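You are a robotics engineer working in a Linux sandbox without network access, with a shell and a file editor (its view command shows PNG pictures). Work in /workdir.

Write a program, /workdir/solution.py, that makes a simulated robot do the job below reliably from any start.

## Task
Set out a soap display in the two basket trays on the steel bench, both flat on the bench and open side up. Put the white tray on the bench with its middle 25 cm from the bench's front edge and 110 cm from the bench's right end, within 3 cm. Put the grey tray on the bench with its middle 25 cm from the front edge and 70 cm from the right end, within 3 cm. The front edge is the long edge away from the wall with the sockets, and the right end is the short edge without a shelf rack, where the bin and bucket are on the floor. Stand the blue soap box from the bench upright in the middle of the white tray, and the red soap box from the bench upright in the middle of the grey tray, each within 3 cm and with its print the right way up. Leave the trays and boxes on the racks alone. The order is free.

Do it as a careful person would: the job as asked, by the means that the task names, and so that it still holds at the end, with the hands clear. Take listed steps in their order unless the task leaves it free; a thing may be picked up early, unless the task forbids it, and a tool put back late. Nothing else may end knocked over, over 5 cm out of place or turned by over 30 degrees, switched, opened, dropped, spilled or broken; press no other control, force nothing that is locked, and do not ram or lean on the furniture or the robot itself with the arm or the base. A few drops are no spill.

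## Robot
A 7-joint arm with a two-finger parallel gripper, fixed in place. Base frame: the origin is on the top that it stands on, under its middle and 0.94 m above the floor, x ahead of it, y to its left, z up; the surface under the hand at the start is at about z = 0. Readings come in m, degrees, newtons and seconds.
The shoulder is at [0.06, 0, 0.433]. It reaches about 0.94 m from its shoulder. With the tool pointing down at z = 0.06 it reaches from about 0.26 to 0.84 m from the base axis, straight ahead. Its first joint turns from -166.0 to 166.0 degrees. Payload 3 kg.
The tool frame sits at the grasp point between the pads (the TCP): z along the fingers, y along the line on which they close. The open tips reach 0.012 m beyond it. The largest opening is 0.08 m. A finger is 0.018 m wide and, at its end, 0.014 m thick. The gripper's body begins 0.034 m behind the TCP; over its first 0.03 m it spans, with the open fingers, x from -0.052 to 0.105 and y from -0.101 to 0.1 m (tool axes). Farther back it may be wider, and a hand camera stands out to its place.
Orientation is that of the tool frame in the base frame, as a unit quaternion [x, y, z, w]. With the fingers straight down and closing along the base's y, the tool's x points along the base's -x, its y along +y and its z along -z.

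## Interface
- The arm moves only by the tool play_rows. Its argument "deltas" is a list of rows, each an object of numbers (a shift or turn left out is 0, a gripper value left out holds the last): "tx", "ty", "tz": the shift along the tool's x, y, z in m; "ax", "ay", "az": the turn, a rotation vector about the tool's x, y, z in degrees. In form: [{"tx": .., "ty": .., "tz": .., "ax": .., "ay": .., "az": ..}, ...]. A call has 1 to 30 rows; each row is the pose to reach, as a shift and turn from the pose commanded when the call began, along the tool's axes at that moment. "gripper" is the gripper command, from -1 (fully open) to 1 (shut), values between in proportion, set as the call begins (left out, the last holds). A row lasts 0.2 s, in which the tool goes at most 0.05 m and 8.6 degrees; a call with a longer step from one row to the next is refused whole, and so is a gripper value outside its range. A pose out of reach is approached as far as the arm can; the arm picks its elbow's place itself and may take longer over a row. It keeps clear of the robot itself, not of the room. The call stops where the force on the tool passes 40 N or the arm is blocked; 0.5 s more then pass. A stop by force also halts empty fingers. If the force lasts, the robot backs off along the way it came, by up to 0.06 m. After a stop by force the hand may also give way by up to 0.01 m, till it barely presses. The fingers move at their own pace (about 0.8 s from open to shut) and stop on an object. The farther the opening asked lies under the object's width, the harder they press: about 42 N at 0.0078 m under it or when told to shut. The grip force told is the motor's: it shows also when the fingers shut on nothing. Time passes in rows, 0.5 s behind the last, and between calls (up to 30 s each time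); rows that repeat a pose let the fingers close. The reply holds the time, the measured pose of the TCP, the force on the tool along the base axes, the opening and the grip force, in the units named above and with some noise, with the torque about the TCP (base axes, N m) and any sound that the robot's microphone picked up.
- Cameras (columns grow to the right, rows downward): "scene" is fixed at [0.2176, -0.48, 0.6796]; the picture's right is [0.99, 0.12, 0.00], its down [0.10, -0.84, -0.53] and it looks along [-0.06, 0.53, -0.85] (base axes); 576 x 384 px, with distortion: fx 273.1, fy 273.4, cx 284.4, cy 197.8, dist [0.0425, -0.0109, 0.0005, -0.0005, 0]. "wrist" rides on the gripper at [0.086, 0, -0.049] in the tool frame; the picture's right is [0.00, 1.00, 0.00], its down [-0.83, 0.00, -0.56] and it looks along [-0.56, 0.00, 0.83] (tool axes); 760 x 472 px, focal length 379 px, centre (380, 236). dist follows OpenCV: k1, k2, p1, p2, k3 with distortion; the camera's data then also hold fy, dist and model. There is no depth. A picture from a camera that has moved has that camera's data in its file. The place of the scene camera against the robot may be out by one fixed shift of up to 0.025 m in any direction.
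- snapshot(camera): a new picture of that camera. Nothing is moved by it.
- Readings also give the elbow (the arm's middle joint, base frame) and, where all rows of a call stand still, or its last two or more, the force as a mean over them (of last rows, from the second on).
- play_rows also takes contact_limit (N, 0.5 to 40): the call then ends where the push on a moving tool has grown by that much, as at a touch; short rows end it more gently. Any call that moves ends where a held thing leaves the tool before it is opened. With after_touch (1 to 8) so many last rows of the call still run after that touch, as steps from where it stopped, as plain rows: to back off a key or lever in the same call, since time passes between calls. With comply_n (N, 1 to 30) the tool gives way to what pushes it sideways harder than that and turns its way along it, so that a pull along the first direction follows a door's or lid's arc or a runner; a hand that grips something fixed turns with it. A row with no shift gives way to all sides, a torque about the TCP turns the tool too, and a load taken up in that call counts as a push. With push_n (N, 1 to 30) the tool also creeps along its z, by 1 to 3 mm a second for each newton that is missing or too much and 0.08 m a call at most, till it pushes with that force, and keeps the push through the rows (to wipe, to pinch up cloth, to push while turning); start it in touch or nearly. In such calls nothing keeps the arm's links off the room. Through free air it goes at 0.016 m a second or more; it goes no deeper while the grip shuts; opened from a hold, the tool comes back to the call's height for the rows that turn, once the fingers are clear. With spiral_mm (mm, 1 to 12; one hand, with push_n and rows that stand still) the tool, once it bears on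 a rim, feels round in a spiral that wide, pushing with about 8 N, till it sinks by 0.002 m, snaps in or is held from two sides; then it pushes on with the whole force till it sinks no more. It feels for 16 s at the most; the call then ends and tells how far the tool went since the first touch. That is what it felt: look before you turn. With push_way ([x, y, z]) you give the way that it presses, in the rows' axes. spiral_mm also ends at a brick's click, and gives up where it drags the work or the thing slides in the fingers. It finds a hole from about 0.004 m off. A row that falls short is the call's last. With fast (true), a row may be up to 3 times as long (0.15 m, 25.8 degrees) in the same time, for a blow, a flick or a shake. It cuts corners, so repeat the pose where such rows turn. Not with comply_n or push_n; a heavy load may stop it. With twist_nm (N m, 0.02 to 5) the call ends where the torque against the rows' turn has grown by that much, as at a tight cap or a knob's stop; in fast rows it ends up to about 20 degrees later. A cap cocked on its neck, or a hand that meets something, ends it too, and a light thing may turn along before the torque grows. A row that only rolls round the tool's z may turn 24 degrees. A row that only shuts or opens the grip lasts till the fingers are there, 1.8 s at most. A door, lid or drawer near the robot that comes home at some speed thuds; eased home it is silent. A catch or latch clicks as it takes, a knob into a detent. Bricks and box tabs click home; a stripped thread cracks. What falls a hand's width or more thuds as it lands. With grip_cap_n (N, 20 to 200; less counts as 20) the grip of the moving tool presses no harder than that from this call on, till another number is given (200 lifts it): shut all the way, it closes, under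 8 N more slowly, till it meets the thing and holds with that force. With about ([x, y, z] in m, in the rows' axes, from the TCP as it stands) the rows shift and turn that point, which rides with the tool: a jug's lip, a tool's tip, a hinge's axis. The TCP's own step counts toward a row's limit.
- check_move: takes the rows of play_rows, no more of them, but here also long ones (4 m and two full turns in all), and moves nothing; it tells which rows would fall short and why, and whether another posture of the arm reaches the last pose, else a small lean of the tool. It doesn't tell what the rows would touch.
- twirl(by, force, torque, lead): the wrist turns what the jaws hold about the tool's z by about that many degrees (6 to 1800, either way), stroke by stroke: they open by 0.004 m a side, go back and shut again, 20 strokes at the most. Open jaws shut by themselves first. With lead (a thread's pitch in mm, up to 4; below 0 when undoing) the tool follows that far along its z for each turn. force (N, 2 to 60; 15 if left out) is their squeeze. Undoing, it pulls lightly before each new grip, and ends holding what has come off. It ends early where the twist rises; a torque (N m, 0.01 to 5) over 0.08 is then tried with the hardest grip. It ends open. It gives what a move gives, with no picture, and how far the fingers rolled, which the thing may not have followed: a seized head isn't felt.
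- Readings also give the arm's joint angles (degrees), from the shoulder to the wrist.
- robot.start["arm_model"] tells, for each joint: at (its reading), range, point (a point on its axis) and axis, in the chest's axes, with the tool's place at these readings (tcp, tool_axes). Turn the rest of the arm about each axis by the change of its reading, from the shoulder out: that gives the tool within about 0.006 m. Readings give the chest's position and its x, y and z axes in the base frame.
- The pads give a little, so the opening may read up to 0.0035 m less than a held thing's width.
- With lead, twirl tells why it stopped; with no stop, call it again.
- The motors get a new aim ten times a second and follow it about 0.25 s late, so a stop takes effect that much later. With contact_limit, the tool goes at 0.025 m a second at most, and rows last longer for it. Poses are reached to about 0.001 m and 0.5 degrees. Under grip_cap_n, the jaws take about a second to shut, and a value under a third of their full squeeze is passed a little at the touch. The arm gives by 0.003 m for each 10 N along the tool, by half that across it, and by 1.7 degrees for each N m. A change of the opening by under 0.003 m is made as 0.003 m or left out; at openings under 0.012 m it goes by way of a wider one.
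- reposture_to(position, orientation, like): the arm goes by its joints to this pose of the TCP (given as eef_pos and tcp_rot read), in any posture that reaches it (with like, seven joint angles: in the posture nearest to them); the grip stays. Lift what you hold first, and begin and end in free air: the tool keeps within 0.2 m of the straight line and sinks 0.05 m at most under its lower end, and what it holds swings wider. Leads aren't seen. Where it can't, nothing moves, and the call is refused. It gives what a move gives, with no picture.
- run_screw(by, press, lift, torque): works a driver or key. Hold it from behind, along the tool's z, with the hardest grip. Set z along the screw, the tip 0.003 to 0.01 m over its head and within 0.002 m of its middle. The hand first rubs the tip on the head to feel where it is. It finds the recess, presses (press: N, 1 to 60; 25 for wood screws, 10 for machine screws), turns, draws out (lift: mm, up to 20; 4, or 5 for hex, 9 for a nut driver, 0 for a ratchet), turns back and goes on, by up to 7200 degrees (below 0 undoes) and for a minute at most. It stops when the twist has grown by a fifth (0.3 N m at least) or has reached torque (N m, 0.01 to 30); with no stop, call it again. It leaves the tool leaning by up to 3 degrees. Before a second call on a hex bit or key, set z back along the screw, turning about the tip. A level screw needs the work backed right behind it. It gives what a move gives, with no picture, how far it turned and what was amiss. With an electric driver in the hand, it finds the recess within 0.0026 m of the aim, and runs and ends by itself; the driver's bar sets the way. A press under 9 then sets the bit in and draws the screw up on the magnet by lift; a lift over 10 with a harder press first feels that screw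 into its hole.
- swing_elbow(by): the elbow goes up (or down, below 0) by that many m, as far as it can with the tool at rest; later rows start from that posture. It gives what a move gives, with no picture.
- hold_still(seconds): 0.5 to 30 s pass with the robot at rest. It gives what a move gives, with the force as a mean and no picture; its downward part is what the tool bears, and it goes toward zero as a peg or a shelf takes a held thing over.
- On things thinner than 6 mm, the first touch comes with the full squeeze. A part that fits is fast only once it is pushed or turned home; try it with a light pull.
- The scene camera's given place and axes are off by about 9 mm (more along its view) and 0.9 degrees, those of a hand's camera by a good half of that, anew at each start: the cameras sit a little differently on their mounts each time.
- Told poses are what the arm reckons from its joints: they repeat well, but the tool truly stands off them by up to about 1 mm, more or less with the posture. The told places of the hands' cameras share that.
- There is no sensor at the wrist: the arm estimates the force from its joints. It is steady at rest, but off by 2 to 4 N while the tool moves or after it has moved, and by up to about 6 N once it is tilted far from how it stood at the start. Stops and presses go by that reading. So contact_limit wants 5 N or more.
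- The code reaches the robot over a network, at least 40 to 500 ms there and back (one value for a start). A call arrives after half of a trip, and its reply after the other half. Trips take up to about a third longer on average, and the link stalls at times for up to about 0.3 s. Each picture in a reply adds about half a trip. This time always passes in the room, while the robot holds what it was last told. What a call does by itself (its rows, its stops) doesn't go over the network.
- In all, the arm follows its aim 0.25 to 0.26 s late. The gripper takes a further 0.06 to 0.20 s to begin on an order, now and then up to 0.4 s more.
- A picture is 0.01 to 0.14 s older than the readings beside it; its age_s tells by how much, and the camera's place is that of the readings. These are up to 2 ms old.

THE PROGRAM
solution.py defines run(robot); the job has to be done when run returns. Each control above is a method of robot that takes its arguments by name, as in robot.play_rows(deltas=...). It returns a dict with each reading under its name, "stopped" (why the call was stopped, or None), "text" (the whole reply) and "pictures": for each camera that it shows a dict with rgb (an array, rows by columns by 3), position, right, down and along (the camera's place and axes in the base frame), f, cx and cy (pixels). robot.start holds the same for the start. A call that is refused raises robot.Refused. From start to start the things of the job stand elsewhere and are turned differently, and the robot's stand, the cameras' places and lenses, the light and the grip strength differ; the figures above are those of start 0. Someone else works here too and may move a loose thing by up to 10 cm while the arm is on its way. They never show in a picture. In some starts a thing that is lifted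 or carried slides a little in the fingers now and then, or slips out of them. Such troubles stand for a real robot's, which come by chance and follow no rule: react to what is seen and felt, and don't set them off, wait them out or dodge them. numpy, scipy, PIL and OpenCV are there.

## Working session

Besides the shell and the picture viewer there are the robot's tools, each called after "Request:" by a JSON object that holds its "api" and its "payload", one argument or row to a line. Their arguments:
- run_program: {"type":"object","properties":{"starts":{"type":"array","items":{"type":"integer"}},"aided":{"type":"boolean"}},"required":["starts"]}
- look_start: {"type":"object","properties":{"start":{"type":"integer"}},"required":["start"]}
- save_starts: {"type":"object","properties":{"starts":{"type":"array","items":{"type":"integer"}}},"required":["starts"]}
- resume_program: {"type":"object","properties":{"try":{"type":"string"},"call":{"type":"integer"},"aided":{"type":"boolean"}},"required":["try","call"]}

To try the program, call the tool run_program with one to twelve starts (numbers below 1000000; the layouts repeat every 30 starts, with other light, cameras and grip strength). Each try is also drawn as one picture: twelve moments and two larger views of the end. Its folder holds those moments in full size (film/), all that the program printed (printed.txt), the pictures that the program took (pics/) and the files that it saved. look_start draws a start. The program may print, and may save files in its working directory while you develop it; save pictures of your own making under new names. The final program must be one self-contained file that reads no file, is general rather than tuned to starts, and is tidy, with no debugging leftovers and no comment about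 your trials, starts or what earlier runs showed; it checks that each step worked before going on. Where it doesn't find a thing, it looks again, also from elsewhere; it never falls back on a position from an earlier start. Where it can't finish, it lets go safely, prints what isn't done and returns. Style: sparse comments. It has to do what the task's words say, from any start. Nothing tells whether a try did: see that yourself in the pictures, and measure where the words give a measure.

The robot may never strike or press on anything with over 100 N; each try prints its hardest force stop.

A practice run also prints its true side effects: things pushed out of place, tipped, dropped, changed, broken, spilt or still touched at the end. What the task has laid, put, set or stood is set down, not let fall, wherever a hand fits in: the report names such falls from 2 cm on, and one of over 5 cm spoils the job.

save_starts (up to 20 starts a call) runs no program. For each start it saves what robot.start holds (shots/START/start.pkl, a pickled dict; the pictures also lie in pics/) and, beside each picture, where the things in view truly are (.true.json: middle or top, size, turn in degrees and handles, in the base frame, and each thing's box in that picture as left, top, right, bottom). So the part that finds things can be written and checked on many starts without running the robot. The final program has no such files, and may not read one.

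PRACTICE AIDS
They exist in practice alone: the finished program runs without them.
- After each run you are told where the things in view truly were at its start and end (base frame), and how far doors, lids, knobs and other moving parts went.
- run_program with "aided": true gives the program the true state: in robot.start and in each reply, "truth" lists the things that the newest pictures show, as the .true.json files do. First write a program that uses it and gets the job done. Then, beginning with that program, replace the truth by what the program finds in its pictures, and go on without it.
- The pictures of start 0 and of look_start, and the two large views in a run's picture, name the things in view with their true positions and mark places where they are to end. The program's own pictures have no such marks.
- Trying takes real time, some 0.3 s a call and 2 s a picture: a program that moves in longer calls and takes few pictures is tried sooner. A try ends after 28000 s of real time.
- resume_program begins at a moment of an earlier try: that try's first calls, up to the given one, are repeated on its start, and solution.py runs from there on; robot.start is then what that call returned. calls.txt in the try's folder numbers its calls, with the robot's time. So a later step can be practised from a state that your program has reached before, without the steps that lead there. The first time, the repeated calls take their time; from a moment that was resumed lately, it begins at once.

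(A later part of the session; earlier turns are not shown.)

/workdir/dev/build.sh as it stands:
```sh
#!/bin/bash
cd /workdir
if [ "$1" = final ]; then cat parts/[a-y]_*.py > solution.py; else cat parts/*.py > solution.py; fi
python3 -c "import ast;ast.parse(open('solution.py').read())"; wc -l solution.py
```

```bash
cd /workdir; cat parts/e_plan.py
```

```text
# ---------------------------------------------------------------- grips

def hand_points(opening, width):
    """Points of the fingers as they shut on that width, the hand, the camera and the wrist, each with its padding."""
    tip = np.linspace(min(width, opening) / 2, opening / 2 + 0.014, 5)
    across = [(y, 0.012) for y in tip] + [(opening / 2 + share * thickness, z) for share in (0, 1)
                                          for z, thickness in ((0.0, 0.016), (-0.012, 0.02), (-0.024, 0.025))]
    fingers = [(x, side * y, z, 0.0) for side in (-1, 1) for x in (-0.009, 0.009) for y, z in across]
    outline = [(x, y) for x in (-0.026, 0.026) for y in np.linspace(-0.096, 0.096, 13)]
    outline += [(x, y) for x in (-0.047, 0.048, 0.066, 0.083, 0.1) for y in (-0.02, 0.0, 0.02)]
    body = [(x, y, z, 0.005) for x, y in outline for z in (-0.039, -0.058, -0.078)]
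    wrist = [(*(radius * turn("z", angle)[:2, 0]), z, 0.015) for angle in range(0, 360, 30)
             for radius, z in ((0.04, -0.11), (0.04, -0.15), (0.09, -0.21))]
    return np.array(fingers + body + wrist)


PADDING = hand_points(0.0, 0.0)[:, 3]


@dataclass
class Grips:
    """Hand poses in a thing's own frame, the best first. Depth is how far the TCP goes past its top."""
    p: np.ndarray
    R: np.ndarray
    width: np.ndarray
    opening: np.ndarray
    depth: np.ndarray
    cost: np.ndarray
    points: np.ndarray

    @classmethod
    def listed(cls, grips):
        """From rows of (p, R, width, opening, depth, cost, the opening that there must be room for)."""
        p, R, width, opening, depth, cost, room = map(np.array, zip(*sorted(grips, key=lambda g: g[5])))
        hands = {jaws: hand_points(*jaws)[:, :3] for jaws in set(zip(room, width))}
        points = np.array([hands[jaws] for jaws in zip(room, width)]) @ R.transpose(0, 2, 1) + p[:, None]
        return cls(p, R, width, opening, depth, cost, points)

    def __getitem__(self, which):
        return Grips(*(values[which] for values in vars(self).values()))

    def __len__(self):
        return self.cost.size

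    def on(self, thing):
        return thing.world(self.p), thing.R @ self.R


def rim_grips():
    """Pinches of a tray's rim; the long sides are best."""
    grips = []
    for side, flip in itertools.product((0, 180), (0, 180)):
        around = turn("z", side)
        grips += [(around @ [x, TRAY_HALF[1] - 0.006, RIM_Z - 0.009], around @ tool_axes(flip),
                   RIM_WIDTH, 0.04, 0.009, 3 * abs(x), 0.04) for x in (0.0, -0.05, 0.05, -0.09, 0.09, -0.115, 0.115)]
        grips += [(around @ [TRAY_HALF[0], 0, HANDLE_Z - 0.011], around @ turn("y", lean) @ tool_axes(90 + flip),
                   RIM_WIDTH, 0.04, 0.011, 1.0 + lean / 50, 0.04) for lean in (0, 18)]
        corner = np.r_[TRAY_HALF - TRAY_CORNER + (TRAY_CORNER - 0.006) / np.sqrt(2), RIM_Z - 0.009]
        grips += [(around @ (corner * [end, 1, 1]), around @ tool_axes(flip - 45 * end),
                   RIM_WIDTH, 0.04, 0.009, 1.5, 0.04) for end in (-1, 1)]
    return Grips.listed(grips)


def box_grips():
    """Grips across a box's thickness or height: over a face, or over an edge so that it can be tipped."""
    grips = []
    axes = np.vstack([np.eye(3), -np.eye(3)])
    for across, normal in itertools.product(axes[[1, 2, 4, 5]], axes):
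        if across @ normal:
            continue
        along = np.cross(across, normal)
        half, width = np.abs(along) @ BOX_HALF, 2 * np.abs(across) @ BOX_HALF
        ways_in = [(tilt, offset, abs(tilt) / 8 + 40 * abs(offset)) for tilt in range(-24, 25, 6)
                   for offset in (0.0, -0.04, 0.04) if abs(offset) < half - 0.02]
        ways_in += [(tilt, -np.sign(tilt) * half, 5 + abs(abs(tilt) - 45) / 18) for tilt in (-36, 36, 45)]
        narrow = 0.068 if across[1] else 0.08
        fits = [(opening, depth, shallow + 1.5 * (opening == narrow), opening) for opening in sorted({0.08, narrow})
                for depth, shallow in ((0.026, 0), (0.018, 0.3), (0.01, 1), (0.002, 2))]
        # Last resorts beside a tray's wall: the very tips only, or a tip that brushes the wall.
        fits += [(narrow, -0.004, 5.5, narrow), (narrow, 0.002, 8, narrow - 0.014)]
        for (tilt, offset, cost), (opening, depth, extra, room) in itertools.product(ways_in, fits):
            z = np.sin(np.radians(tilt)) * along - np.cos(np.radians(tilt)) * normal
            p = normal * BOX_HALF + offset * along + depth * (z if abs(tilt) > 30 else -normal)
            if abs(tilt) < 30 or depth > 0.015:
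                R = np.column_stack([np.cross(across, z), across, z])
                grips.append((p, R, width, opening, depth, cost + extra, room))
    grips = Grips.listed(grips)
    return grips[(rounded_distance(grips.points, BOX_HALF, 0.0) - PADDING)[:, PADDING > 0].min(axis=1) > 0.002]


RIM_GRIPS, BOX_GRIPS = rim_grips(), box_grips()


# ---------------------------------------------------------------- planning

def stand_distance(points):
    return rounded_distance(points[..., :2] - STAND_MIDDLE, STAND_HALF, 0.0)


def aim(bench, name):
    """A tray's place, moved off the robot's stand if it would touch that."""
    goal = bench.goal(name)
    missing = np.clip(0.006 - stand_distance(goal.world(RIM_POINTS)).min(), 0, 0.016)
    return goal.placed(goal.p + [missing, 0, 0], goal.yaw)


@dataclass
class Scene:
    """The trays and boxes by colour. `failed` lists hand poses that did not work; a foreseen scene needs `slack`."""
    bench: Bench
    things: dict
    failed: list
    slack: float = 0.0

    def others(self, name):
        return [thing for n, thing in self.things.items() if n != name]

    def carried_by(self, name):
        return [n for n in TRAY_OF if name in PLACES and self.things[name].distance(self.things[n].p) < -0.02]

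    def moved(self, name, place, slack=0.0):
        old, things = self.things[name], {**self.things, name: place}
        for n in self.carried_by(name):
            things[n] = replace(things[n], p=place.world(old.local(things[n].p)), R=place.R @ old.R.T @ things[n].R)
        return replace(self, things=things, slack=max(slack, self.slack))

    def tray_placed(self, name, within):
        tray, goal = self.things[name], aim(self.bench, name)
        return flat_distance(tray.p, goal.p) < within and abs(wrap(tray.yaw - goal.yaw, 180)) < 400 * within

    def box_placed(self, name, within):
        return self.things[name].upright and flat_distance(self.things[name].p, self.things[TRAY_OF[name]].p) < within

    def gaps(self, name, points):
        """How far each point keeps from everything but the named thing and the bench top."""
        z = points[..., 2]
        return np.min([np.maximum(stand_distance(points), z - STAND_TOP),
                       np.maximum(BACK_ROW_Y - self.bench.local(points)[..., 1], z - BACK_ROW_Z)]
                      + [thing.gap(points) for thing in self.others(name)], axis=0)

    def box_room(self, name, box):
        return float(self.gaps(name, box.world(EDGE_POINTS[::2])).min())

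    def tray_room(self, name, tray):
        """How much room a tray has toward each thing that it must not run into."""
        rim, riding = tray.world(RIM_POINTS[::2]), self.carried_by(name)
        gaps = [self.things[n].distance(rim).min() for n in PLACES if n != name]
        gaps += [tray.distance(self.things[n].world(EDGE_POINTS[::4])).min() for n in TRAY_OF if n not in riding]
        return np.array(gaps + [stand_distance(rim).min() + 0.008])

    def reachable(self, grips, thing):
        grips = grips[grips.R[:, :, 2] @ thing.R[2] < -0.57]
        p, R = grips.on(thing)
        good = in_reach(p, R, self.slack) & in_reach(p - 0.07 * R[..., 2], R)
        for failed_p, failed_R in self.failed:
            good &= (np.linalg.norm(p - failed_p, axis=1) > 0.015) | (np.sum(R * failed_R, axis=(1, 2)) < 2.98)
        return grips[good]

    def clear(self, grips, name):
        margin = (0.007 if name in PLACES else 0.003) + 0.4 * self.slack
        for part in (PADDING == 0, PADDING > 0):
            points = self.things[name].world(grips.points[:, part])
            grips = grips[(np.minimum(self.gaps(name, points), points[..., 2]) - PADDING[part] > margin).all(axis=1)]
        return grips

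    def lasting(self, grips, name, path):
        """The grips that stay in reach and clear of everything while the thing goes along the path."""
        for place in path:
            grips = grips and self.reachable(grips, place)
        for place in path:
            grips = grips and self.moved(name, place).clear(grips, name)
        return grips


@dataclass
class Step:
    """Take the named thing with this grip and bring it along the path, from where it is to where it is to be."""
    name: str
    grip: Grips
    path: list
    cost: float


def carry_paths(scene, name, target):
    """A box's ways to the target: low down but for a hop over what is in between, or level all the way."""
    box = scene.things[name]
    low = [place.resting(0.02) for place in box.way_to(target, 0.02, 10)]
    rooms = np.array([scene.box_room(name, place) for place in low])
    needed = np.clip(rooms[0], 0.002, 0.012)
    if rooms[1:].min() >= needed:
        yield [box] + low + [target]
    tight = np.flatnonzero(rooms < 0.03)
    for height in (0.05, HANDLE_Z + 0.02, 0.15):
        high = [place.resting(height) for place in low]
        if all(scene.box_room(name, place) >= needed for place in high):
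            if tight.size:
                up, down = max(tight[0] - 1, 0), min(tight[-1] + 1, len(low) - 1)
                yield [box] + low[:up + 1] + high[up:down + 1] + low[down:] + [target]
            yield [box, low[0]] + high + [low[-1], target]
            return


def plan_carry(scene, name, targets, limit):
    """The cheapest way, if any is under the limit, to set a box down at one of the (target, extra cost) pairs."""
    box, best = scene.things[name], None
    at_box = scene.lasting(BOX_GRIPS[BOX_GRIPS.cost < limit], name, [box])
    for target, extra in targets if at_box else ():
        grips = scene.lasting(at_box[at_box.cost + extra < limit], name, [target])
        if grips and scene.bench.local(target.world(EDGE_POINTS))[:, 1].min() > 0.02 and scene.box_room(name, target) > 0.008:
            for path in carry_paths(scene, name, target):
                if lasting := scene.lasting(grips, name, path[1:-1]):
                    # A grip by the fingertips is for moves low down, where a slip does no harm.
                    risky = (lasting.depth < 0.005) & (max(place.bottom for place in path) > 0.03)
                    costs = lasting.cost + extra + 6 * risky
                    if costs.min() < limit:
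                        limit = costs.min()
                        best = Step(name, lasting[costs.argmin()], path, limit)
                    break
    return best


def plan_box(scene, name, limit):
    """A box's next step: to its tray's middle if it is upright, else a quarter turn on the way to that."""
    box, tray = scene.things[name], scene.things[TRAY_OF[name]]
    if box.upright:
        targets = [(box.placed(tray.p, box.yaw + wrap(yaw - box.yaw, 180)), extra)
                   for yaw, extra in ((tray.yaw, 0), (azimuth(tray.p), 3), (box.yaw, 4))]
    else:
        axis = "z" if abs(box.R[2, 1]) > 0.7 else "y"
        targets = [(replace(box, R=turn("z", yaw) @ box.R @ turn(axis, way)), abs(yaw) / 90)
                   for yaw in sorted(range(-165, 180, 15), key=abs) for way in (-90, 90)]
        targets = [(target, extra) for target, extra in targets if target.upright or abs(target.R[2, 0]) > 0.7]
    return plan_carry(scene, name, [(target.resting(TRAY_FLOOR_Z), extra) for target, extra in targets], limit)


def plan_slide(scene, name, target, limit):
    """A straight slide of a tray to the target, held by its rim; None if something is in the way."""
    tray = scene.things[name]
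    path = tray.way_to(tray.placed(target.p, tray.yaw + wrap(target.yaw - tray.yaw, 180)), 0.03, 6)
    needed = np.minimum(0.012, scene.tray_room(name, tray) - 0.002)
    if any((scene.tray_room(name, place) < needed).any() for place in path[:0:-1]):
        return None
    extra = 1 + 3 * flat_distance(tray.p, target.p)
    grips = scene.lasting(RIM_GRIPS[RIM_GRIPS.cost + extra < limit], name, path)
    if not grips:
        return None
    grip = grips[np.argmin(grips.cost + 0.5 * scene.bench.local(tray.world(grips.p))[:, 1])]
    return Step(name, grip, path, grip.cost + extra)


def plan_trays(scene, limit):
    """The first of the slides that bring the trays to their places, in the order that is easiest."""
    best = None
    for order in itertools.permutations(n for n in PLACES if not scene.tray_placed(n, 0.01)):
        state, steps = scene, []
        for name in order:
            if step := plan_slide(state, name, aim(scene.bench, name), limit):
                steps.append(step)
                state = state.moved(name, step.path[-1])
        if steps and len(steps) == len(order) and sum(s.cost for s in steps) < limit:
            limit = sum(s.cost for s in steps)
            best = replace(steps[0], cost=limit)
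    return best


def spare_places(scene):
    """(least cost, name, place) to put a thing for a while, on the stretch of bench that the trays take up anyway."""
    bench, places = scene.bench, []
    covered = np.vstack([bench.local(t.world(RIM_POINTS)) for n in PLACES for t in (bench.goal(n), scene.things[n])])
    low, high = covered.min(axis=0) - [0.04, 0.005, 1], [covered[:, 0].max() + 0.04, BACK_ROW_Y, 1]
    shifts = (0.0, -0.03, 0.02, 0.04, -0.06, 0.06, -0.09, 0.09, -0.13, 0.13, -0.18, 0.18)
    for name in PLACES:
        tray = scene.things[name]
        for place in [aim(bench, name)] + [tray.placed(tray.p + bench.R @ [dx, dy, 0], yaw)
                                           for dx, dy, yaw in itertools.product(shifts, shifts, (bench.yaw, tray.yaw))]:
            rim = bench.local(place.world(RIM_POINTS[::4]))
            if (rim > low).all() and (rim < high).all() and (scene.tray_room(name, place) > 0.012).all():
                places.append((1 + 3 * flat_distance(place.p, tray.p), name, place))
    rests = [scene.things[n].world([x, 0, 0]) for n in PLACES for x in (0.0, -0.04, 0.04)]
    rests += [bench.goal(n).world([x, y, 0]) for n in PLACES for x in (-0.15, -0.05, 0.05, 0.15) for y in (-0.14, -0.06, 0.04)]
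    for name in (n for n in TRAY_OF if not scene.box_placed(n, 0.014)):
        box = scene.things[name]
        for rest, yaw in itertools.product(rests, range(0, 180, 30)):
            place = box.placed(rest, box.yaw + wrap(bench.yaw + yaw - box.yaw, 180)).resting(TRAY_FLOOR_Z)
            if scene.box_room(name, place) > 0.02:
                places.append((2.5 + 3 * flat_distance(rest, box.p) + abs(wrap(place.yaw - box.yaw)) / 300, name, place))
    return sorted(places, key=lambda entry: entry[0])


def plan_move(scene, least, name, place, limit):
    if name in PLACES:
        return plan_slide(scene, name, place, limit)
    return plan_carry(scene, name, [(place, least)], limit)


def after_one_move(scene, plan, limit=np.inf):
    """The move that makes room for the plan at the least cost in all."""
    best = None
    for least, name, place in spare_places(scene):
        if least >= limit:
            break
        if ((then := plan(scene.moved(name, place, 0.005), limit=limit - least))
                and (step := plan_move(scene, least, name, place, limit - then.cost))):
            limit = step.cost + then.cost
            best = step
    return best


def after_two_moves(scene, plan):
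    steps = [step for entry in spare_places(scene) if (step := plan_move(scene, *entry, np.inf))]
    for name in scene.things:
        own = [step for step in steps if step.name == name]
        for step in own[::1 + len(own) // 8]:
            if after_one_move(scene.moved(name, step.path[-1], 0.005), plan):
                return step
    return None


def next_step(scene, waiting):
    """What to do next, given the boxes that are yet to be stood in their trays."""
    waiting = sorted(waiting, key=lambda n: (scene.things[n].upright, flat_distance(scene.things[TRAY_OF[n]].p, SHOULDER)))
    plans = [(partial(plan_box, name=n), scene.things[n].upright) for n in waiting] or [(plan_trays, False)]
    for plan, choosy in plans:
        step = plan(scene, limit=np.inf)
        if step is None or (choosy and step.cost > 1.5):
            step = after_one_move(scene, plan, step.cost - 0.3 if step else np.inf) or step
        if step:
            return step
    return next(filter(None, (after_two_moves(scene, plan) for plan, _ in plans)), None)
```

```bash
cd /workdir; cat parts/f_job.py; cat /tmp/m.py /tmp/steps.py; head -3 /tmp/ends.txt
```

```text
# ---------------------------------------------------------------- the job

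class Job:
    def __init__(self, robot):
        self.arm = Arm(robot)
        self.bench = None
        self.scene = None
        self.set_down = set()
        self.failed = []
        self.doubted = np.zeros(3)

    def view_of(self, target, bearing, back, z):
        """A picture of the target from `back` metres off, looking `bearing` degrees to the left of straight out."""
        way = turn("z", azimuth(target) + bearing)[:, 0]
        angle = azimuth(target - back * way)
        radius = np.clip(flat_distance(target - back * way, SHOULDER), 0.35, 0.62 if z > 0.4 else 0.68)
        toward = target - around_shoulder(angle, radius, 0) + 0.09 * way
        roll = np.clip(wrap(heading(toward + 0.1 * way) - angle), -100, 100)
        ahead = toward @ turn("z", angle + roll)[:, 0]
        return self.arm.look_from(angle, radius, z, roll, np.clip(heading([z + 0.05, ahead]) - 27, -28, 25))

    def recalibrate(self, views, things=()):
        known = self.arm.camera_offset
        self.arm.camera_offset = calibrate(views, things, np.zeros(6) if known is None else known)
        for view in views:
            view.mask_fingers(10)

    def survey_front(self):
        sweeps = (((40, 0.36, 0.58, 0, -14), (20, 0.42, 0.50, 55, -18), (0, 0.45, 0.60, 0, -10),
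                   (-20, 0.42, 0.50, -55, -18), (-40, 0.36, 0.58, 0, -14)),
                  ((-45, 0.45, 0.55, -25, -5), (-10, 0.55, 0.50, 40, -10), (10, 0.55, 0.50, -40, -10),
                   (45, 0.45, 0.55, 25, -5)))
        views = []
        for sweep in sweeps:
            order = 1 if azimuth(self.arm.pose[0]) * sweep[0][0] > 0 else -1
            views += [self.arm.look_from(*pose) for pose in sweep[::order]]
            self.recalibrate(views)
            if front := find_front(views):
                return front, views
        raise Trouble("the bench's front edge was not found")

    def survey_end(self, front, views):
        """Looks for the right end close by and far off; first where the front edge suggests that it is."""
        right = front.yaw
        near = ((right + 108, 0.40, 0.55, -70, -12), (right + 98, 0.36, 0.50, -15, -25), (right + 115, 0.42, 0.60, -95, -5))
        far = ((right + 15, 0.62, 0.55, 0, 15), (right + 4, 0.60, 0.48, 15, 20), (right + 22, 0.58, 0.62, -20, 10))
        groups = [[(wrap(angle), *rest) for angle, *rest in group if abs(wrap(angle)) < 125] for group in (near, far)]
        ahead = front.span[1] - front.local(SHOULDER)[0] > 0.5
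        for group in groups[::-1] if ahead else groups:
            for count, pose in enumerate(group, 1):
                views.append(self.arm.look_from(*pose))
                if count >= 2 and (bench := find_right_end(front, views)):
                    return bench
        raise Trouble("the bench's right end was not found")

    def survey(self):
        front, views = self.survey_front()
        self.bench = self.survey_end(front, views)
        middle = self.work_area()
        views += [self.view_of(middle.p, bearing, 0.05, 0.52) for bearing in (80, -80)]
        views += self.overviews(0)
        self.recalibrate(views)
        self.bench = fit(self.bench, views)
        self.look_round(views[-4:])
        self.recalibrate(views, [self.bench, *self.scene.things.values()])
        front = fit(Edge(self.bench.p, self.bench.R, span=self.bench.span), views)
        self.bench = find_right_end(front, views) or fit(self.bench, views)
        self.look_round(views[-4:])

    def work_area(self):
        return Body(np.mean([self.bench.goal(c).p for c in PLACES], axis=0) + self.bench.R @ [0, 0.05, 0], self.bench.R)

    def overviews(self, variant):
        """One picture over each tray's place; each variant looks from elsewhere, so that glare falls elsewhere."""
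        bearing, back, z = ((0, 0.14, 0.52), (-60, 0.14, 0.56), (45, 0.22, 0.46))[variant]
        places = [self.bench.goal(c).p + self.bench.R @ [0, 0.03, 0] for c in PLACES]
        places.sort(key=lambda p: flat_distance(p, self.arm.pose[0]))
        return [self.view_of(p, bearing, back, z) for p in places]

    def look_round(self, views=None):
        """Finds both trays and both boxes afresh, looking again from elsewhere if one is missing."""
        area, self.scene = self.work_area(), None
        views = views or self.overviews(0)
        for variant in (1, 2, None):
            trays = find_trays(views, area, (0.45, 0.25))[:2]
            boxes = {n: find_box(views, n, painted_spots(views, n, area, (0.6, 0.32)), trays) for n in TRAY_OF}
            boxes = {n: box for n, box in boxes.items() if box and box.quality > (0.56 if variant else 0.42)}
            if len(trays) == 2 and len(boxes) == 2:
                break
            if variant is None:
                missing = [f"the {n} box" for n in TRAY_OF if n not in boxes] + ["a tray"] * (len(trays) < 2)
                raise Trouble("could not find " + " and ".join(missing))
            views = views[-2:] + self.overviews(variant)
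        trays = sorted((fit(t, views, boxes.values()) for t in trays), key=lambda t: -whiteness(t, views))
        boxes = {n: self.with_its_top(box, views, trays) for n, box in boxes.items()}
        self.scene = Scene(self.bench, {"white": trays[0], "grey": trays[1], **boxes}, self.failed)

    def with_its_top(self, box, views, trays):
        """Tells a box's printed top from its plain bottom, from close by where that is in doubt."""
        if abs(box.R[2, 1]) > 0.7 or (box.upright and print_on(box, 1, views, trays) > PRINTED):
            return box
        across = heading(box.R[:, 2]) - azimuth(box.p)
        bearings = (-90, 0, 90) if box.upright else (across, across + 180)
        views = [self.view_of(at_height(box.p, 0), bearing, 0.16 if box.upright else 0.21, 0.32) for bearing in bearings]
        top, bottom = (print_on(box, side, views, trays) for side in (1, -1))
        if top and bottom:
            right = top > bottom
        else:
            right = top > PRINTED if top else bottom < PRINTED
        return box if right else replace(box, R=box.R @ turn("x", 180))

    def close_in(self, step):
        """Hovers by the grip and takes a close look. False if the thing is no longer there."""
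        thing = step.path[0]
        p, R = step.grip.on(thing)
        back = max(step.grip.depth + 0.031, (p[2] - 0.106) / R[2, 2])
        if not self.arm.travel(p - back * R[:, 2], R, gripper=gripper_value(step.grip.opening)):
            self.failed.append((p, R))
            return False
        # A stretch of rim tells only where it lies between the fingers.
        freedom, in_view = (np.r_[R[:2, 1], 0, 0, 0, 0][None], 0.06) if step.name in PLACES else (ON_THE_FLAT, 0.5)
        seen = fit(thing, [self.arm.look()], self.scene.others(step.name), freedom, in_view=in_view)
        if seen.quality > 0.55 and np.linalg.norm(step.grip.on(seen)[0] - p) < 0.01:
            self.scene.things[step.name] = seen
            return True
        found_there_again = np.linalg.norm(self.doubted - thing.p) < 0.006
        self.doubted = thing.p
        return found_there_again

    def holding(self, step):
        """Whether the fingers hold the thing, and nothing else with it."""
        width = step.grip.width
        return max(0.001, width - 0.006) < self.arm.gap < width + (0.005 if step.name in PLACES else 0.001)

    def take(self, step):
        """Feels its way to the grip and shuts the fingers. Gives the grip as it turned out, or None."""
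        thing = self.scene.things[step.name]
        p, R = step.grip.on(thing)
        stages = [self.arm.pose] + [(p - d * R[:, 2], R) for d in (step.grip.depth + 0.018, step.grip.depth + 0.007, 0)]
        self.arm.follow([pose for a, b, pace in zip(stages, stages[1:], (0.005, 0.002, 0.005))
                         for pose in straight(a, b, pace)], contact_limit=8)
        short = float((p - self.arm.pose[0]) @ R[:, 2])
        if short < max(0.005, step.grip.depth - 0.008):
            self.arm.grip(0.0)
            if self.holding(step):
                return replace(step.grip, p=step.grip.p - short * step.grip.R[:, 2])
        self.failed.append((p, R))
        return None

    def let_go(self, opening):
        self.arm.grip(opening)
        p, R = self.arm.pose
        self.arm.line(p - 0.065 * R[:, 2], step=0.015)

    def carry(self, step, poses):
        return self.arm.follow(through([self.arm.pose] + poses, 0.02)) and self.holding(step) and self.arm.is_at(*poses[-1])

    def lower(self, step, poses):
        """Takes the box down along the poses till it bears. False if it was lost, or rests on something high."""
        standing = poses[-1][0][2]
        self.arm.follow(through([self.arm.pose] + poses[:-1], 0.005), contact_limit=8)
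        for limit in (6, 9):
            if self.holding(step) and self.arm.pose[0][2] > standing + 0.005:
                self.arm.line(at_height(self.arm.pose[0], standing - 0.012), step=0.003, contact_limit=limit)
        return self.holding(step) and self.arm.pose[0][2] < standing + 0.035

    def move_box(self, step):
        start = step.path[0]
        shift = np.r_[self.scene.things[step.name].p - start.p, 0, 0, 0]
        path = [place.nudged(shift) if flat_distance(place.p, start.p) < 0.001 else place for place in step.path]
        descent = len(path) - np.argmax([round(place.bottom, 3) for place in path[::-1]])
        self.set_down.discard(step.name)
        if not (grip := self.take(step)):
            return
        poses = [grip.on(place) for place in path]
        if self.carry(step, poses[1:descent]) and self.lower(step, poses[descent:]):
            if start.upright:
                self.set_down.add(step.name)
        elif self.holding(step):
            self.failed.append(poses[-1])
            reached = 1 + np.argmin([np.linalg.norm(p - self.arm.pose[0]) for p, _ in poses[1:-1]])
            if not (self.carry(step, poses[reached:0:-1]) and self.lower(step, poses[:1])) and self.holding(step):
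                self.put_down()

    def put_down(self):
        self.arm.line(at_height(self.arm.pose[0], 0.03), step=0.004, contact_limit=8)

    def slide(self, step):
        if grip := self.take(step):
            path = self.scene.things[step.name].way_to(step.path[-1], 0.008, 1.5)
            if not self.arm.follow([grip.on(place) for place in path], contact_limit=20):
                self.failed.append(self.arm.pose)

    def waiting(self, within=0.014):
        return [n for n in TRAY_OF if n not in self.set_down or not self.scene.box_placed(n, within)]

    def work(self):
        self.survey()
        for _ in range(50):
            if not self.waiting() and all(self.scene.tray_placed(n, 0.01) for n in PLACES):
                return
            step = next_step(self.scene, self.waiting())
            if step is None and not self.failed:
                raise Trouble("no safe move is left")
            if step is None:
                self.failed.clear()
            elif self.close_in(step):
                (self.slide if step.name in PLACES else self.move_box)(step)
                self.let_go(step.grip.opening)
            self.look_round()

    def stand_clear(self):
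        """Sets down whatever is still held and takes the hand away."""
        if self.arm.reading["gripper_force"] > 10:
            if self.arm.gap > 0.03:
                self.put_down()
            self.let_go(min(0.08, self.arm.gap + 0.03))
        self.arm.withdraw()

    def left_undone(self):
        if self.scene is None:
            return ["the display is not set out, or could not be checked"]
        return ([f"the {n} tray is not in its place" for n in PLACES if not self.scene.tray_placed(n, 0.02)]
                + [f"the {n} box has not been stood in the middle of the {TRAY_OF[n]} tray" for n in self.waiting(0.026)])


def run(robot):
    job = Job(robot)
    try:
        job.work()
    except Exception as reason:  # whatever went wrong, the hand has to let go safely
        print(f"Stopped: {reason!r}")
    job.stand_clear()
    left = job.left_undone()
    print("Not done: " + "; ".join(left) if left else "Done: both trays are in place, each with its box upright in the middle.")
import numpy as np
D=open("/tmp/ends.txt").read()
E=[]
for l in D.splitlines():
    v=np.array(l.split(),float); a=np.radians(v[3]); R=np.array([[np.cos(a),-np.sin(a)],[np.sin(a),np.cos(a)]])
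    T=v[4:8].reshape(2,2); B=v[8:].reshape(2,2)
    e=np.r_[np.linalg.norm((T-v[1:3])@R-[[-.25,-.2],[.15,-.2]],axis=1),np.linalg.norm(B-T,axis=1)]*1000
    E.append(e)
E=np.array(E); print('max mm (white, grey, blue, red)',E.max(0).round(1),'mean',E.mean(0).round(1))
import glob,cv2,numpy as np,json
ds=sorted(glob.glob('/workdir/runs/04[2-9]_*'),key=lambda d:int(d.split('start')[-1]))
for d in ds:
    C=[l.split()[3][:4] for l in open(d+'/calls.txt')]
    P=sorted(glob.glob(d+'/pics/*_wrist.png'))[1:]
    S=[i for i,c in enumerate(C) if c=='snap']; assert len(S)==len(P)
    out=[]
    for i,p in zip(S,P):
        z=json.load(open(p[:-3]+'json'))['position'][2]
        if z>0.25: continue
        n=0
        while i+1+n<len(C) and C[i+1+n]=='play': n+=1
        im=cv2.imread(p).astype(float)[120:330,300:460]; b,g,r=im[...,0],im[...,1],im[...,2]
        k='R' if np.mean(r>1.6*g+10)>0.2 else 'B' if np.mean((b>2.2*r+10)&(b>1.5*g))>0.2 else 't'
        out.append(f'{k}{n}')
    print(d.split('start')[-1],' '.join(out))
12000 .677 .223 0 .425 .022 .826 .023 .427 .021 .826 .025
12093 .627 .273 0 .372 .072 .774 .073 .373 .071 .773 .073
12186 .634 .247 -135 .67 .561 .383 .28 .67 .56 .386 .278
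```

```bash
cd /workdir; dev/build.sh final; cp solution.py /tmp/final_v4.py; grep -n "truth\|open(" solution.py; tail -3 solution.py
```

```text
1336 solution.py
    job.stand_clear()
    left = job.left_undone()
    print("Not done: " + "; ".join(left) if left else "Done: both trays are in place, each with its box upright in the middle.")
```

Request:
{"api": "run_program", "payload": {
  "starts": [18233,20078,20137,20116,20118,20077,20175,20046,20170,20016,20130,20073]
}}

```text
start 18233: the program ran to its end; ended at 276 s after 121 calls; force stops 0; side effects: none; picture: runs/055_start18233/film.png
truly, at the start (base frame, m): basket tray middle [0.379, 0.261, 0.038], turned 10.0 degrees; stocking bench top top [0.677, 0.323, 0.0], turned 0.0 degrees; basket tray middle [0.855, 0.272, 0.038], turned -10.0 degrees; soap box middle [0.456, -0.032, 0.038], turned 0.0 degrees; tray top [0.379, 0.261, 0.003], turned 10.0 degrees; soap box middle [0.726, -0.065, 0.038], turned 0.0 degrees; grey tray top [0.855, 0.272, 0.003], turned -10.0 degrees
truly, at the end (base frame, m): basket tray middle [0.416, 0.123, 0.038], turned 1.0 degrees; stocking bench top top [0.677, 0.323, 0.0], turned 0.0 degrees; basket tray middle [0.819, 0.125, 0.038], turned 1.0 degrees; soap box middle [0.416, 0.122, 0.041], turned 1.0 degrees; tray top [0.416, 0.123, 0.003], turned 1.0 degrees; soap box middle [0.817, 0.125, 0.041], turned 0.0 degrees; grey tray top [0.819, 0.125, 0.003], turned 1.0 degrees
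truly, parts that move: top drawer unit drawer slides from 0 (shut) to 465 (open) mm: 0 at the start, 0 to 0 on the way, 0 at the end; price checker switch turns from 8 (shut) to -8 (open) degrees: 8 at the start, 8 to 8 on the way, 8 at the end; second drawer unit drawer slides from 0 (shut) to 465 (open) mm: 0 at the start, 0 to 0 on the way, 0 at the end; print key slides from 0 (shut) to 3 (open) mm: -0 at the start, -0 to -0 on the way, -0 at the end
Done: both trays are in place, each with its box upright in the middle.

start 20078: the program ran to its end; ended at 246 s after 121 calls; force stops 0; side effects: none; picture: runs/055_start20078/film.png
truly, at the start (base frame, m): basket tray middle [0.401, 0.196, 0.038], turned 10.0 degrees; stocking bench top top [0.677, 0.323, 0.0], turned 0.0 degrees; basket tray middle [0.899, 0.175, 0.038], turned -10.0 degrees; soap box middle [0.447, -0.042, 0.038], turned 0.0 degrees; tray top [0.401, 0.196, 0.003], turned 10.0 degrees; soap box middle [0.812, -0.063, 0.038], turned 0.0 degrees; grey tray top [0.899, 0.175, 0.003], turned -10.0 degrees; kitchen scale tare button middle [0.23, 0.559, 0.019], slid to -0.0 (shut 0.0, open 0.002); kitchen scale middle [0.175, 0.645, 0.009], turned 0.0 degrees; price checker middle [0.535, 0.595, 0.095], turned 0.0 degrees; top drawer unit drawer middle [0.28, 0.125, -0.187], slid to 0.0 (shut 0.0, open 0.465)
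truly, at the end (base frame, m): basket tray middle [0.422, 0.122, 0.038], turned 1.0 degrees; stocking bench top top [0.677, 0.323, 0.0], turned 0.0 degrees; basket tray middle [0.824, 0.124, 0.038], turned 1.0 degrees; soap box middle [0.422, 0.12, 0.041], turned 2.0 degrees; tray top [0.422, 0.122, 0.003], turned 1.0 degrees; soap box middle [0.824, 0.125, 0.041], turned 1.0 degrees; grey tray top [0.824, 0.124, 0.003], turned 1.0 degrees
truly, parts that move: kitchen scale tare button slides from 0 (shut) to 2 (open) mm: -0 at the start, -0 to -0 on the way, -0 at the end; top drawer unit drawer slides from 0 (shut) to 465 (open) mm: 0 at the start, 0 to 0 on the way, 0 at the end; second drawer unit drawer slides from 0 (shut) to 465 (open) mm: 0 at the start, 0 to 0 on the way, 0 at the end; price checker switch turns from 8 (shut) to -8 (open) degrees: 8 at the start, 8 to 8 on the way, 8 at the end; printer switch turns from 8 (shut) to -8 (open) degrees: 8 at the start, 8 to 8 on the way, 8 at the end
Done: both trays are in place, each with its box upright in the middle.

start 20137: the program ran to its end; ended at 228 s after 122 calls; force stops 0; side effects: none; picture: runs/055_start20137/film.png
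truly, at the start (base frame, m): basket tray middle [0.871, -0.292, 0.038], turned -170.0 degrees; basket tray middle [0.409, -0.208, 0.038], turned 170.0 degrees; soap box middle [0.778, 0.102, 0.038], turned 180.0 degrees; tray top [0.871, -0.292, 0.003], turned -170.0 degrees; soap box middle [0.533, 0.069, 0.038], turned 180.0 degrees; grey tray top [0.409, -0.208, 0.003], turned 170.0 degrees; printer switch middle [0.355, -0.573, 0.08], turned to 8.0 degrees (shut 8.0, open -8.0); label printer middle [0.39, -0.603, 0.038], turned 180.0 degrees; price checker switch middle [0.628, -0.545, 0.06], turned to 8.0 degrees (shut 8.0, open -8.0); printer lid middle [0.39, -0.673, 0.082], turned to -0.0 degrees (shut 0.0, open 100.0); rubber stamp middle [0.115, -0.55, 0.039], turned -170.0 degrees
truly, at the end (base frame, m): basket tray middle [0.87, -0.126, 0.038], turned 178.0 degrees; stocking bench top top [0.623, -0.323, 0.0], turned 180.0 degrees; basket tray middle [0.473, -0.122, 0.038], turned 179.0 degrees; soap box middle [0.868, -0.126, 0.041], turned 178.0 degrees; soap box middle [0.471, -0.125, 0.041], turned 179.0 degrees; grey tray top [0.473, -0.122, 0.003], turned 179.0 degrees
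truly, parts that move: printer switch turns from 8 (shut) to -8 (open) degrees: 8 at the start, 8 to 8 on the way, 8 at the end; price checker switch turns from 8 (shut) to -8 (open) degrees: 8 at the start, 8 to 8 on the way, 8 at the end; printer lid turns from 0 (shut) to 100 (open) degrees: -0 at the start, -0 to -0 on the way, -0 at the end; top drawer unit drawer slides from 0 (shut) to 465 (open) mm: 0 at the start, 0 to 0 on the way, 0 at the end
Done: both trays are in place, each with its box upright in the middle.

start 20116: the program ran to its end; ended at 240 s after 121 calls; force stops 0; side effects: none; picture: runs/055_start20116/film.png
truly, at the start (base frame, m): basket tray middle [0.374, 0.233, 0.038], turned 10.0 degrees; stocking bench top top [0.627, 0.273, 0.0], turned 0.0 degrees; basket tray middle [0.857, 0.088, 0.038], turned -10.0 degrees; soap box middle [0.446, -0.038, 0.038], turned 0.0 degrees; tray top [0.374, 0.233, 0.003], turned 10.0 degrees; soap box middle [0.673, -0.133, 0.038], turned 0.0 degrees; grey tray top [0.857, 0.088, 0.003], turned -10.0 degrees
truly, at the end (base frame, m): basket tray middle [0.372, 0.073, 0.038], turned 1.0 degrees; stocking bench top top [0.627, 0.273, 0.0], turned 0.0 degrees; basket tray middle [0.778, 0.073, 0.038], turned -1.0 degrees; soap box middle [0.372, 0.071, 0.041], turned 0.0 degrees; tray top [0.372, 0.073, 0.003], turned 1.0 degrees; soap box middle [0.777, 0.073, 0.041], turned -1.0 degrees; grey tray top [0.778, 0.073, 0.003], turned -1.0 degrees
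truly, parts that move: top drawer unit drawer slides from 0 (shut) to 465 (open) mm: 0 at the start, 0 to 0 on the way, 0 at the end; print key slides from 0 (shut) to 3 (open) mm: -0 at the start, -0 to -0 on the way, -0 at the end; printer switch turns from 8 (shut) to -8 (open) degrees: 8 at the start, 8 to 8 on the way, 8 at the end; second drawer unit drawer slides from 0 (shut) to 465 (open) mm: 0 at the start, 0 to 0 on the way, 0 at the end
Done: both trays are in place, each with its box upright in the middle.

start 20118: the program ran to its end; ended at 266 s after 133 calls; force stops 0; side effects: none; picture: runs/055_start20118/film.png
truly, at the start (base frame, m): basket tray middle [0.39, -0.092, 0.038], turned -35.0 degrees; stocking bench top top [0.707, -0.25, 0.0], turned -45.0 degrees; basket tray middle [0.769, -0.437, 0.038], turned -55.0 degrees; soap box middle [0.333, -0.357, 0.038], turned -45.0 degrees; tray top [0.39, -0.092, 0.003], turned -35.0 degrees; soap box middle [0.434, -0.566, 0.038], turned -45.0 degrees; grey tray top [0.769, -0.437, 0.003], turned -55.0 degrees; kitchen scale tare button middle [0.558, 0.233, 0.019], slid to -0.0 (shut 0.0, open 0.002); price checker middle [0.799, 0.043, 0.095], turned -45.0 degrees; price checker switch middle [0.86, -0.09, 0.06], turned to 8.0 degrees (shut 8.0, open -8.0)
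truly, at the end (base frame, m): basket tray middle [0.383, -0.206, 0.038], turned -44.0 degrees; stocking bench top top [0.707, -0.25, 0.0], turned -45.0 degrees; basket tray middle [0.67, -0.49, 0.038], turned -44.0 degrees; soap box middle [0.383, -0.207, 0.041], turned -44.0 degrees; soap box middle [0.671, -0.488, 0.041], turned -44.0 degrees; grey tray top [0.67, -0.49, 0.003], turned -44.0 degrees
truly, parts that move: kitchen scale tare button slides from 0 (shut) to 2 (open) mm: -0 at the start, -0 to -0 on the way, -0 at the end; price checker switch turns from 8 (shut) to -8 (open) degrees: 8 at the start, 8 to 8 on the way, 8 at the end; top drawer unit drawer slides from 0 (shut) to 465 (open) mm: 0 at the start, 0 to 0 on the way, 0 at the end; second drawer unit drawer slides from 0 (shut) to 465 (open) mm: 0 at the start, 0 to 0 on the way, 0 at the end; print key slides from 0 (shut) to 3 (open) mm: -0 at the start, -0 to -0 on the way, -0 at the end; printer switch turns from 8 (shut) to -8 (open) degrees: 8 at the start, 8 to 8 on the way, 8 at the end
Done: both trays are in place, each with its box upright in the middle.

start 20077: the program ran to its end; ended at 330 s after 138 calls; force stops 0; side effects: none; picture: runs/055_start20077/film.png
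truly, at the start (base frame, m): basket tray middle [0.871, -0.292, 0.038], turned -170.0 degrees; stocking bench top top [0.623, -0.323, 0.0], turned 180.0 degrees; basket tray middle [0.409, -0.208, 0.038], turned 170.0 degrees; soap box middle [0.778, 0.102, 0.038], turned 180.0 degrees; tray top [0.871, -0.292, 0.003], turned -170.0 degrees; soap box middle [0.533, 0.069, 0.038], turned 180.0 degrees; grey tray top [0.409, -0.208, 0.003], turned 170.0 degrees; printer switch middle [0.355, -0.573, 0.08], turned to 8.0 degrees (shut 8.0, open -8.0); print key middle [0.42, -0.573, 0.081], slid to -0.0 (shut 0.0, open 0.003); rubber stamp middle [0.115, -0.55, 0.039], turned -170.0 degrees; label printer middle [0.39, -0.603, 0.038], turned 180.0 degrees; printer lid middle [0.39, -0.673, 0.082], turned to -0.0 degrees (shut 0.0, open 100.0); label printer plug middle [0.22, -0.766, 0.11], turned 180.0 degrees; microfibre cloth middle [-0.031, -0.276, 0.018], its own corners [[0.088, -0.312, 0.004], [-0.059, -0.37, 0.003], [-0.102, -0.21, 0.003], [-0.008, -0.223, 0.032]], 33% lying open; index card middle [-0.01, -0.555, 0.001], turned -178.0 degrees; label printer cord middle [0.262, -0.748, 0.019]
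truly, at the end (base frame, m): basket tray middle [0.871, -0.126, 0.038], turned 178.0 degrees; stocking bench top top [0.623, -0.323, 0.0], turned 180.0 degrees; basket tray middle [0.472, -0.124, 0.038], turned 178.0 degrees; soap box middle [0.869, -0.127, 0.041], turned 178.0 degrees; tray top [0.871, -0.126, 0.003], turned 178.0 degrees; soap box middle [0.472, -0.126, 0.041], turned 178.0 degrees; grey tray top [0.472, -0.124, 0.003], turned 178.0 degrees
truly, parts that move: printer switch turns from 8 (shut) to -8 (open) degrees: 8 at the start, 8 to 8 on the way, 8 at the end; print key slides from 0 (shut) to 3 (open) mm: -0 at the start, -0 to -0 on the way, -0 at the end; printer lid turns from 0 (shut) to 100 (open) degrees: -0 at the start, -0 to -0 on the way, -0 at the end; price checker switch turns from 8 (shut) to -8 (open) degrees: 8 at the start, 8 to 8 on the way, 8 at the end; top drawer unit drawer slides from 0 (shut) to 465 (open) mm: 0 at the start, 0 to 0 on the way, 0 at the end
Done: both trays are in place, each with its box upright in the middle.

start 20175: the program ran to its end; ended at 271 s after 121 calls; force stops 0; side effects: none; picture: runs/055_start20175/film.png
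truly, at the start (base frame, m): basket tray middle [0.363, 0.173, 0.038], turned 10.0 degrees; stocking bench top top [0.677, 0.223, 0.0], turned 0.0 degrees; basket tray middle [0.892, 0.13, 0.038], turned -10.0 degrees; soap box middle [0.534, -0.104, 0.038], turned 0.0 degrees; tray top [0.363, 0.173, 0.003], turned 10.0 degrees; soap box middle [0.784, -0.158, 0.038], turned 0.0 degrees; grey tray top [0.892, 0.13, 0.003], turned -10.0 degrees; price checker middle [0.535, 0.495, 0.095], turned 0.0 degrees; kitchen scale middle [0.175, 0.545, 0.009], turned 0.0 degrees; price checker switch middle [0.672, 0.445, 0.06], turned to 8.0 degrees (shut 8.0, open -8.0); sponge middle [0.01, 0.44, 0.016]
truly, at the end (base frame, m): basket tray middle [0.421, 0.022, 0.038], turned 1.0 degrees; stocking bench top top [0.677, 0.223, 0.0], turned 0.0 degrees; basket tray middle [0.823, 0.023, 0.038], turned 0.0 degrees; soap box middle [0.422, 0.021, 0.041], turned 1.0 degrees; soap box middle [0.821, 0.026, 0.041], turned 0.0 degrees; grey tray top [0.823, 0.023, 0.003], turned 0.0 degrees
truly, parts that move: price checker switch turns from 8 (shut) to -8 (open) degrees: 8 at the start, 8 to 8 on the way, 8 at the end; top drawer unit drawer slides from 0 (shut) to 465 (open) mm: 0 at the start, 0 to 0 on the way, 0 at the end; second drawer unit drawer slides from 0 (shut) to 465 (open) mm: 0 at the start, 0 to 0 on the way, 0 at the end; printer switch turns from 8 (shut) to -8 (open) degrees: 8 at the start, 8 to 8 on the way, 8 at the end
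Done: both trays are in place, each with its box upright in the middle.

start 20046: the program ran to its end; ended at 237 s after 120 calls; force stops 0; side effects: none; picture: runs/055_start20046/film.png
truly, at the start (base frame, m): basket tray middle [0.725, 0.491, 0.038], turned -125.0 degrees; stocking bench top top [0.634, 0.247, 0.0], turned -135.0 degrees; basket tray middle [0.386, 0.212, 0.038], turned -145.0 degrees; soap box middle [0.457, 0.61, 0.038], turned -135.0 degrees; tray top [0.725, 0.491, 0.003], turned -125.0 degrees; soap box middle [0.257, 0.469, 0.038], turned -135.0 degrees; grey tray top [0.386, 0.212, 0.003], turned -145.0 degrees
truly, at the end (base frame, m): basket tray middle [0.671, 0.563, 0.038], turned -136.0 degrees; stocking bench top top [0.634, 0.247, 0.0], turned -135.0 degrees; basket tray middle [0.385, 0.279, 0.038], turned -137.0 degrees; soap box middle [0.669, 0.562, 0.041], turned -136.0 degrees; soap box middle [0.387, 0.278, 0.041], turned -137.0 degrees
truly, parts that move: print key slides from 0 (shut) to 3 (open) mm: -0 at the start, -0 to -0 on the way, -0 at the end; printer switch turns from 8 (shut) to -8 (open) degrees: 8 at the start, 8 to 8 on the way, 8 at the end; price checker switch turns from 8 (shut) to -8 (open) degrees: 8 at the start, 8 to 8 on the way, 8 at the end
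Done: both trays are in place, each with its box upright in the middle.

start 20170: the program ran to its end; ended at 235 s after 121 calls; force stops 0; side effects: none; picture: runs/055_start20170/film.png
truly, at the start (base frame, m): basket tray middle [0.371, -0.114, 0.038], turned -35.0 degrees; stocking bench top top [0.707, -0.25, 0.0], turned -45.0 degrees; basket tray middle [0.762, -0.461, 0.038], turned -55.0 degrees; soap box middle [0.273, -0.394, 0.038], turned -45.0 degrees; tray top [0.371, -0.114, 0.003], turned -35.0 degrees; soap box middle [0.49, -0.599, 0.038], turned -45.0 degrees; grey tray top [0.762, -0.461, 0.003], turned -55.0 degrees; price checker switch middle [0.86, -0.09, 0.06], turned to 8.0 degrees (shut 8.0, open -8.0); price checker middle [0.799, 0.043, 0.095], turned -45.0 degrees
truly, at the end (base frame, m): basket tray middle [0.385, -0.208, 0.038], turned -43.0 degrees; stocking bench top top [0.707, -0.25, 0.0], turned -45.0 degrees; basket tray middle [0.672, -0.495, 0.038], turned -44.0 degrees; soap box middle [0.387, -0.211, 0.041], turned -44.0 degrees; soap box middle [0.674, -0.493, 0.041], turned -44.0 degrees
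truly, parts that move: price checker switch turns from 8 (shut) to -8 (open) degrees: 8 at the start, 8 to 8 on the way, 8 at the end; top drawer unit drawer slides from 0 (shut) to 465 (open) mm: 0 at the start, 0 to 0 on the way, 0 at the end; second drawer unit drawer slides from 0 (shut) to 465 (open) mm: 0 at the start, 0 to 0 on the way, 0 at the end; print key slides from 0 (shut) to 3 (open) mm: -0 at the start, -0 to -0 on the way, -0 at the end; printer switch turns from 8 (shut) to -8 (open) degrees: 8 at the start, 8 to 8 on the way, 8 at the end
Done: both trays are in place, each with its box upright in the middle.

start 20016: the program ran to its end; ended at 233 s after 121 calls; force stops 0; side effects: none; picture: runs/055_start20016/film.png
truly, at the start (base frame, m): basket tray middle [0.725, 0.491, 0.038], turned -125.0 degrees; stocking bench top top [0.634, 0.248, 0.0], turned -135.0 degrees; basket tray middle [0.386, 0.212, 0.038], turned -145.0 degrees; soap box middle [0.457, 0.61, 0.038], turned -135.0 degrees; tray top [0.725, 0.491, 0.003], turned -125.0 degrees; soap box middle [0.257, 0.469, 0.038], turned -135.0 degrees; grey tray top [0.386, 0.212, 0.003], turned -145.0 degrees; print key middle [0.667, -0.073, 0.081], slid to -0.0 (shut 0.0, open 0.003); printer switch middle [0.621, -0.119, 0.08], turned to 8.0 degrees (shut 8.0, open -8.0); price checker switch middle [0.794, 0.094, 0.06], turned to 8.0 degrees (shut 8.0, open -8.0); label printer middle [0.666, -0.115, 0.038], turned -135.0 degrees
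truly, at the end (base frame, m): basket tray middle [0.675, 0.562, 0.038], turned -137.0 degrees; stocking bench top top [0.634, 0.248, 0.0], turned -135.0 degrees; basket tray middle [0.387, 0.279, 0.038], turned -137.0 degrees; soap box middle [0.676, 0.56, 0.041], turned -136.0 degrees; tray top [0.675, 0.562, 0.003], turned -137.0 degrees; soap box middle [0.391, 0.277, 0.041], turned -137.0 degrees
truly, parts that move: print key slides from 0 (shut) to 3 (open) mm: -0 at the start, -0 to -0 on the way, -0 at the end; printer switch turns from 8 (shut) to -8 (open) degrees: 8 at the start, 8 to 8 on the way, 8 at the end; price checker switch turns from 8 (shut) to -8 (open) degrees: 8 at the start, 8 to 8 on the way, 8 at the end; top drawer unit drawer slides from 0 (shut) to 465 (open) mm: 0 at the start, 0 to 0 on the way, 0 at the end
Done: both trays are in place, each with its box upright in the middle.

start 20130: the program ran to its end; ended at 236 s after 121 calls; force stops 0; side effects: none; picture: runs/055_start20130/film.png
truly, at the start (base frame, m): basket tray middle [0.37, 0.176, 0.038], turned 10.0 degrees; stocking bench top top [0.677, 0.223, 0.0], turned 0.0 degrees; basket tray middle [0.897, 0.073, 0.038], turned -10.0 degrees; soap box middle [0.516, -0.06, 0.038], turned 0.0 degrees; tray top [0.37, 0.176, 0.003], turned 10.0 degrees; soap box middle [0.707, -0.154, 0.038], turned 0.0 degrees; grey tray top [0.897, 0.073, 0.003], turned -10.0 degrees; price checker middle [0.535, 0.495, 0.095], turned 0.0 degrees
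truly, at the end (base frame, m): basket tray middle [0.422, 0.024, 0.038], turned 1.0 degrees; stocking bench top top [0.677, 0.223, 0.0], turned 0.0 degrees; basket tray middle [0.827, 0.025, 0.038], turned 1.0 degrees; soap box middle [0.426, 0.023, 0.041], turned 1.0 degrees; soap box middle [0.826, 0.029, 0.041], turned 1.0 degrees; grey tray top [0.827, 0.025, 0.003], turned 1.0 degrees
truly, parts that move: top drawer unit drawer slides from 0 (shut) to 465 (open) mm: 0 at the start, 0 to 0 on the way, 0 at the end; second drawer unit drawer slides from 0 (shut) to 465 (open) mm: 0 at the start, 0 to 0 on the way, 0 at the end; printer switch turns from 8 (shut) to -8 (open) degrees: 8 at the start, 8 to 8 on the way, 8 at the end
Done: both trays are in place, each with its box upright in the middle.

start 20073: the program ran to its end; ended at 252 s after 121 calls; force stops 0; side effects: none; picture: runs/055_start20073/film.png
truly, at the start (base frame, m): basket tray middle [0.353, 0.231, 0.038], turned 10.0 degrees; stocking bench top top [0.627, 0.273, 0.0], turned 0.0 degrees; basket tray middle [0.85, 0.22, 0.038], turned -10.0 degrees; soap box middle [0.428, -0.105, 0.038], turned 0.0 degrees; tray top [0.353, 0.231, 0.003], turned 10.0 degrees; soap box middle [0.681, -0.117, 0.038], turned 0.0 degrees; grey tray top [0.85, 0.22, 0.003], turned -10.0 degrees; price checker switch middle [0.622, 0.495, 0.06], turned to 8.0 degrees (shut 8.0, open -8.0)
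truly, at the end (base frame, m): basket tray middle [0.368, 0.072, 0.038], turned 1.0 degrees; stocking bench top top [0.627, 0.273, 0.0], turned 0.0 degrees; basket tray middle [0.772, 0.073, 0.038], turned 0.0 degrees; soap box middle [0.368, 0.071, 0.041], turned 0.0 degrees; tray top [0.368, 0.072, 0.003], turned 1.0 degrees; soap box middle [0.771, 0.072, 0.041], turned -1.0 degrees; grey tray top [0.772, 0.073, 0.003], turned 0.0 degrees
truly, parts that move: price checker switch turns from 8 (shut) to -8 (open) degrees: 8 at the start, 8 to 8 on the way, 8 at the end; top drawer unit drawer slides from 0 (shut) to 465 (open) mm: 0 at the start, 0 to 0 on the way, 0 at the end; second drawer unit drawer slides from 0 (shut) to 465 (open) mm: 0 at the start, 0 to 0 on the way, 0 at the end; print key slides from 0 (shut) to 3 (open) mm: -0 at the start, -0 to -0 on the way, -0 at the end; printer switch turns from 8 (shut) to -8 (open) degrees: 8 at the start, 8 to 8 on the way, 8 at the end; printer lid turns from 0 (shut) to 100 (open) degrees: -0 at the start, -0 to -0 on the way, -0 at the end
Done: both trays are in place, each with its box upright in the middle.
```

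```bash
cd /workdir; cat > /tmp/ends.txt <<E
18233 .677 .323 0 .416 .123 .819 .125 .416 .122 .817 .125
20078 .677 .323 0 .422 .122 .824 .124 .422 .12 .824 .125
20137 .623 -.323 180 .87 -.126 .473 -.122 .868 -.126 .471 -.125
20116 .627 .273 0 .372 .073 .778 .073 .372 .071 .777 .073
20118 .707 -.25 -45 .383 -.206 .67 -.49 .383 -.207 .671 -.488
20077 .623 -.323 180 .871 -.126 .472 -.124 .869 -.127 .472 -.126
20175 .677 .223 0 .421 .022 .823 .023 .422 .021 .821 .026
20046 .634 .247 -135 .671 .563 .385 .279 .669 .562 .387 .278
20170 .707 -.25 -45 .385 -.208 .672 -.495 .387 -.211 .674 -.493
20016 .634 .248 -135 .675 .562 .387 .279 .676 .56 .391 .277
20130 .677 .223 0 .422 .024 .827 .025 .426 .023 .826 .029
20073 .627 .273 0 .368 .072 .772 .073 .368 .071 .771 .072
E
python3 /tmp/m.py; sed -i 's/04\[2-9\]_/05[5-9]_/' /tmp/steps.py; python3 /tmp/steps.py
```

```text
max mm (white, grey, blue, red) [11.   8.2  4.1  4.5] mean [6.4 3.7 2.1 2.5]
18233 B8 t7 R8 t7 t7
20016 R8 t7 B8 t7 t7
20046 R8 t7 B8 t7 t7
20073 B8 t7 R8 t7 t7
20077 R8 t7 B6 B8 t7 t7
20078 B8 t7 R8 t7 t7
20116 B8 t7 R8 t7 t7
20118 B8 t7 R1 R9 t7 t7
20130 B8 t7 R8 t7 t7
20137 R8 t7 B8 t7 t7
20170 B8 t7 R8 t7 t7
20175 B8 t7 R8 t7 t7
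```

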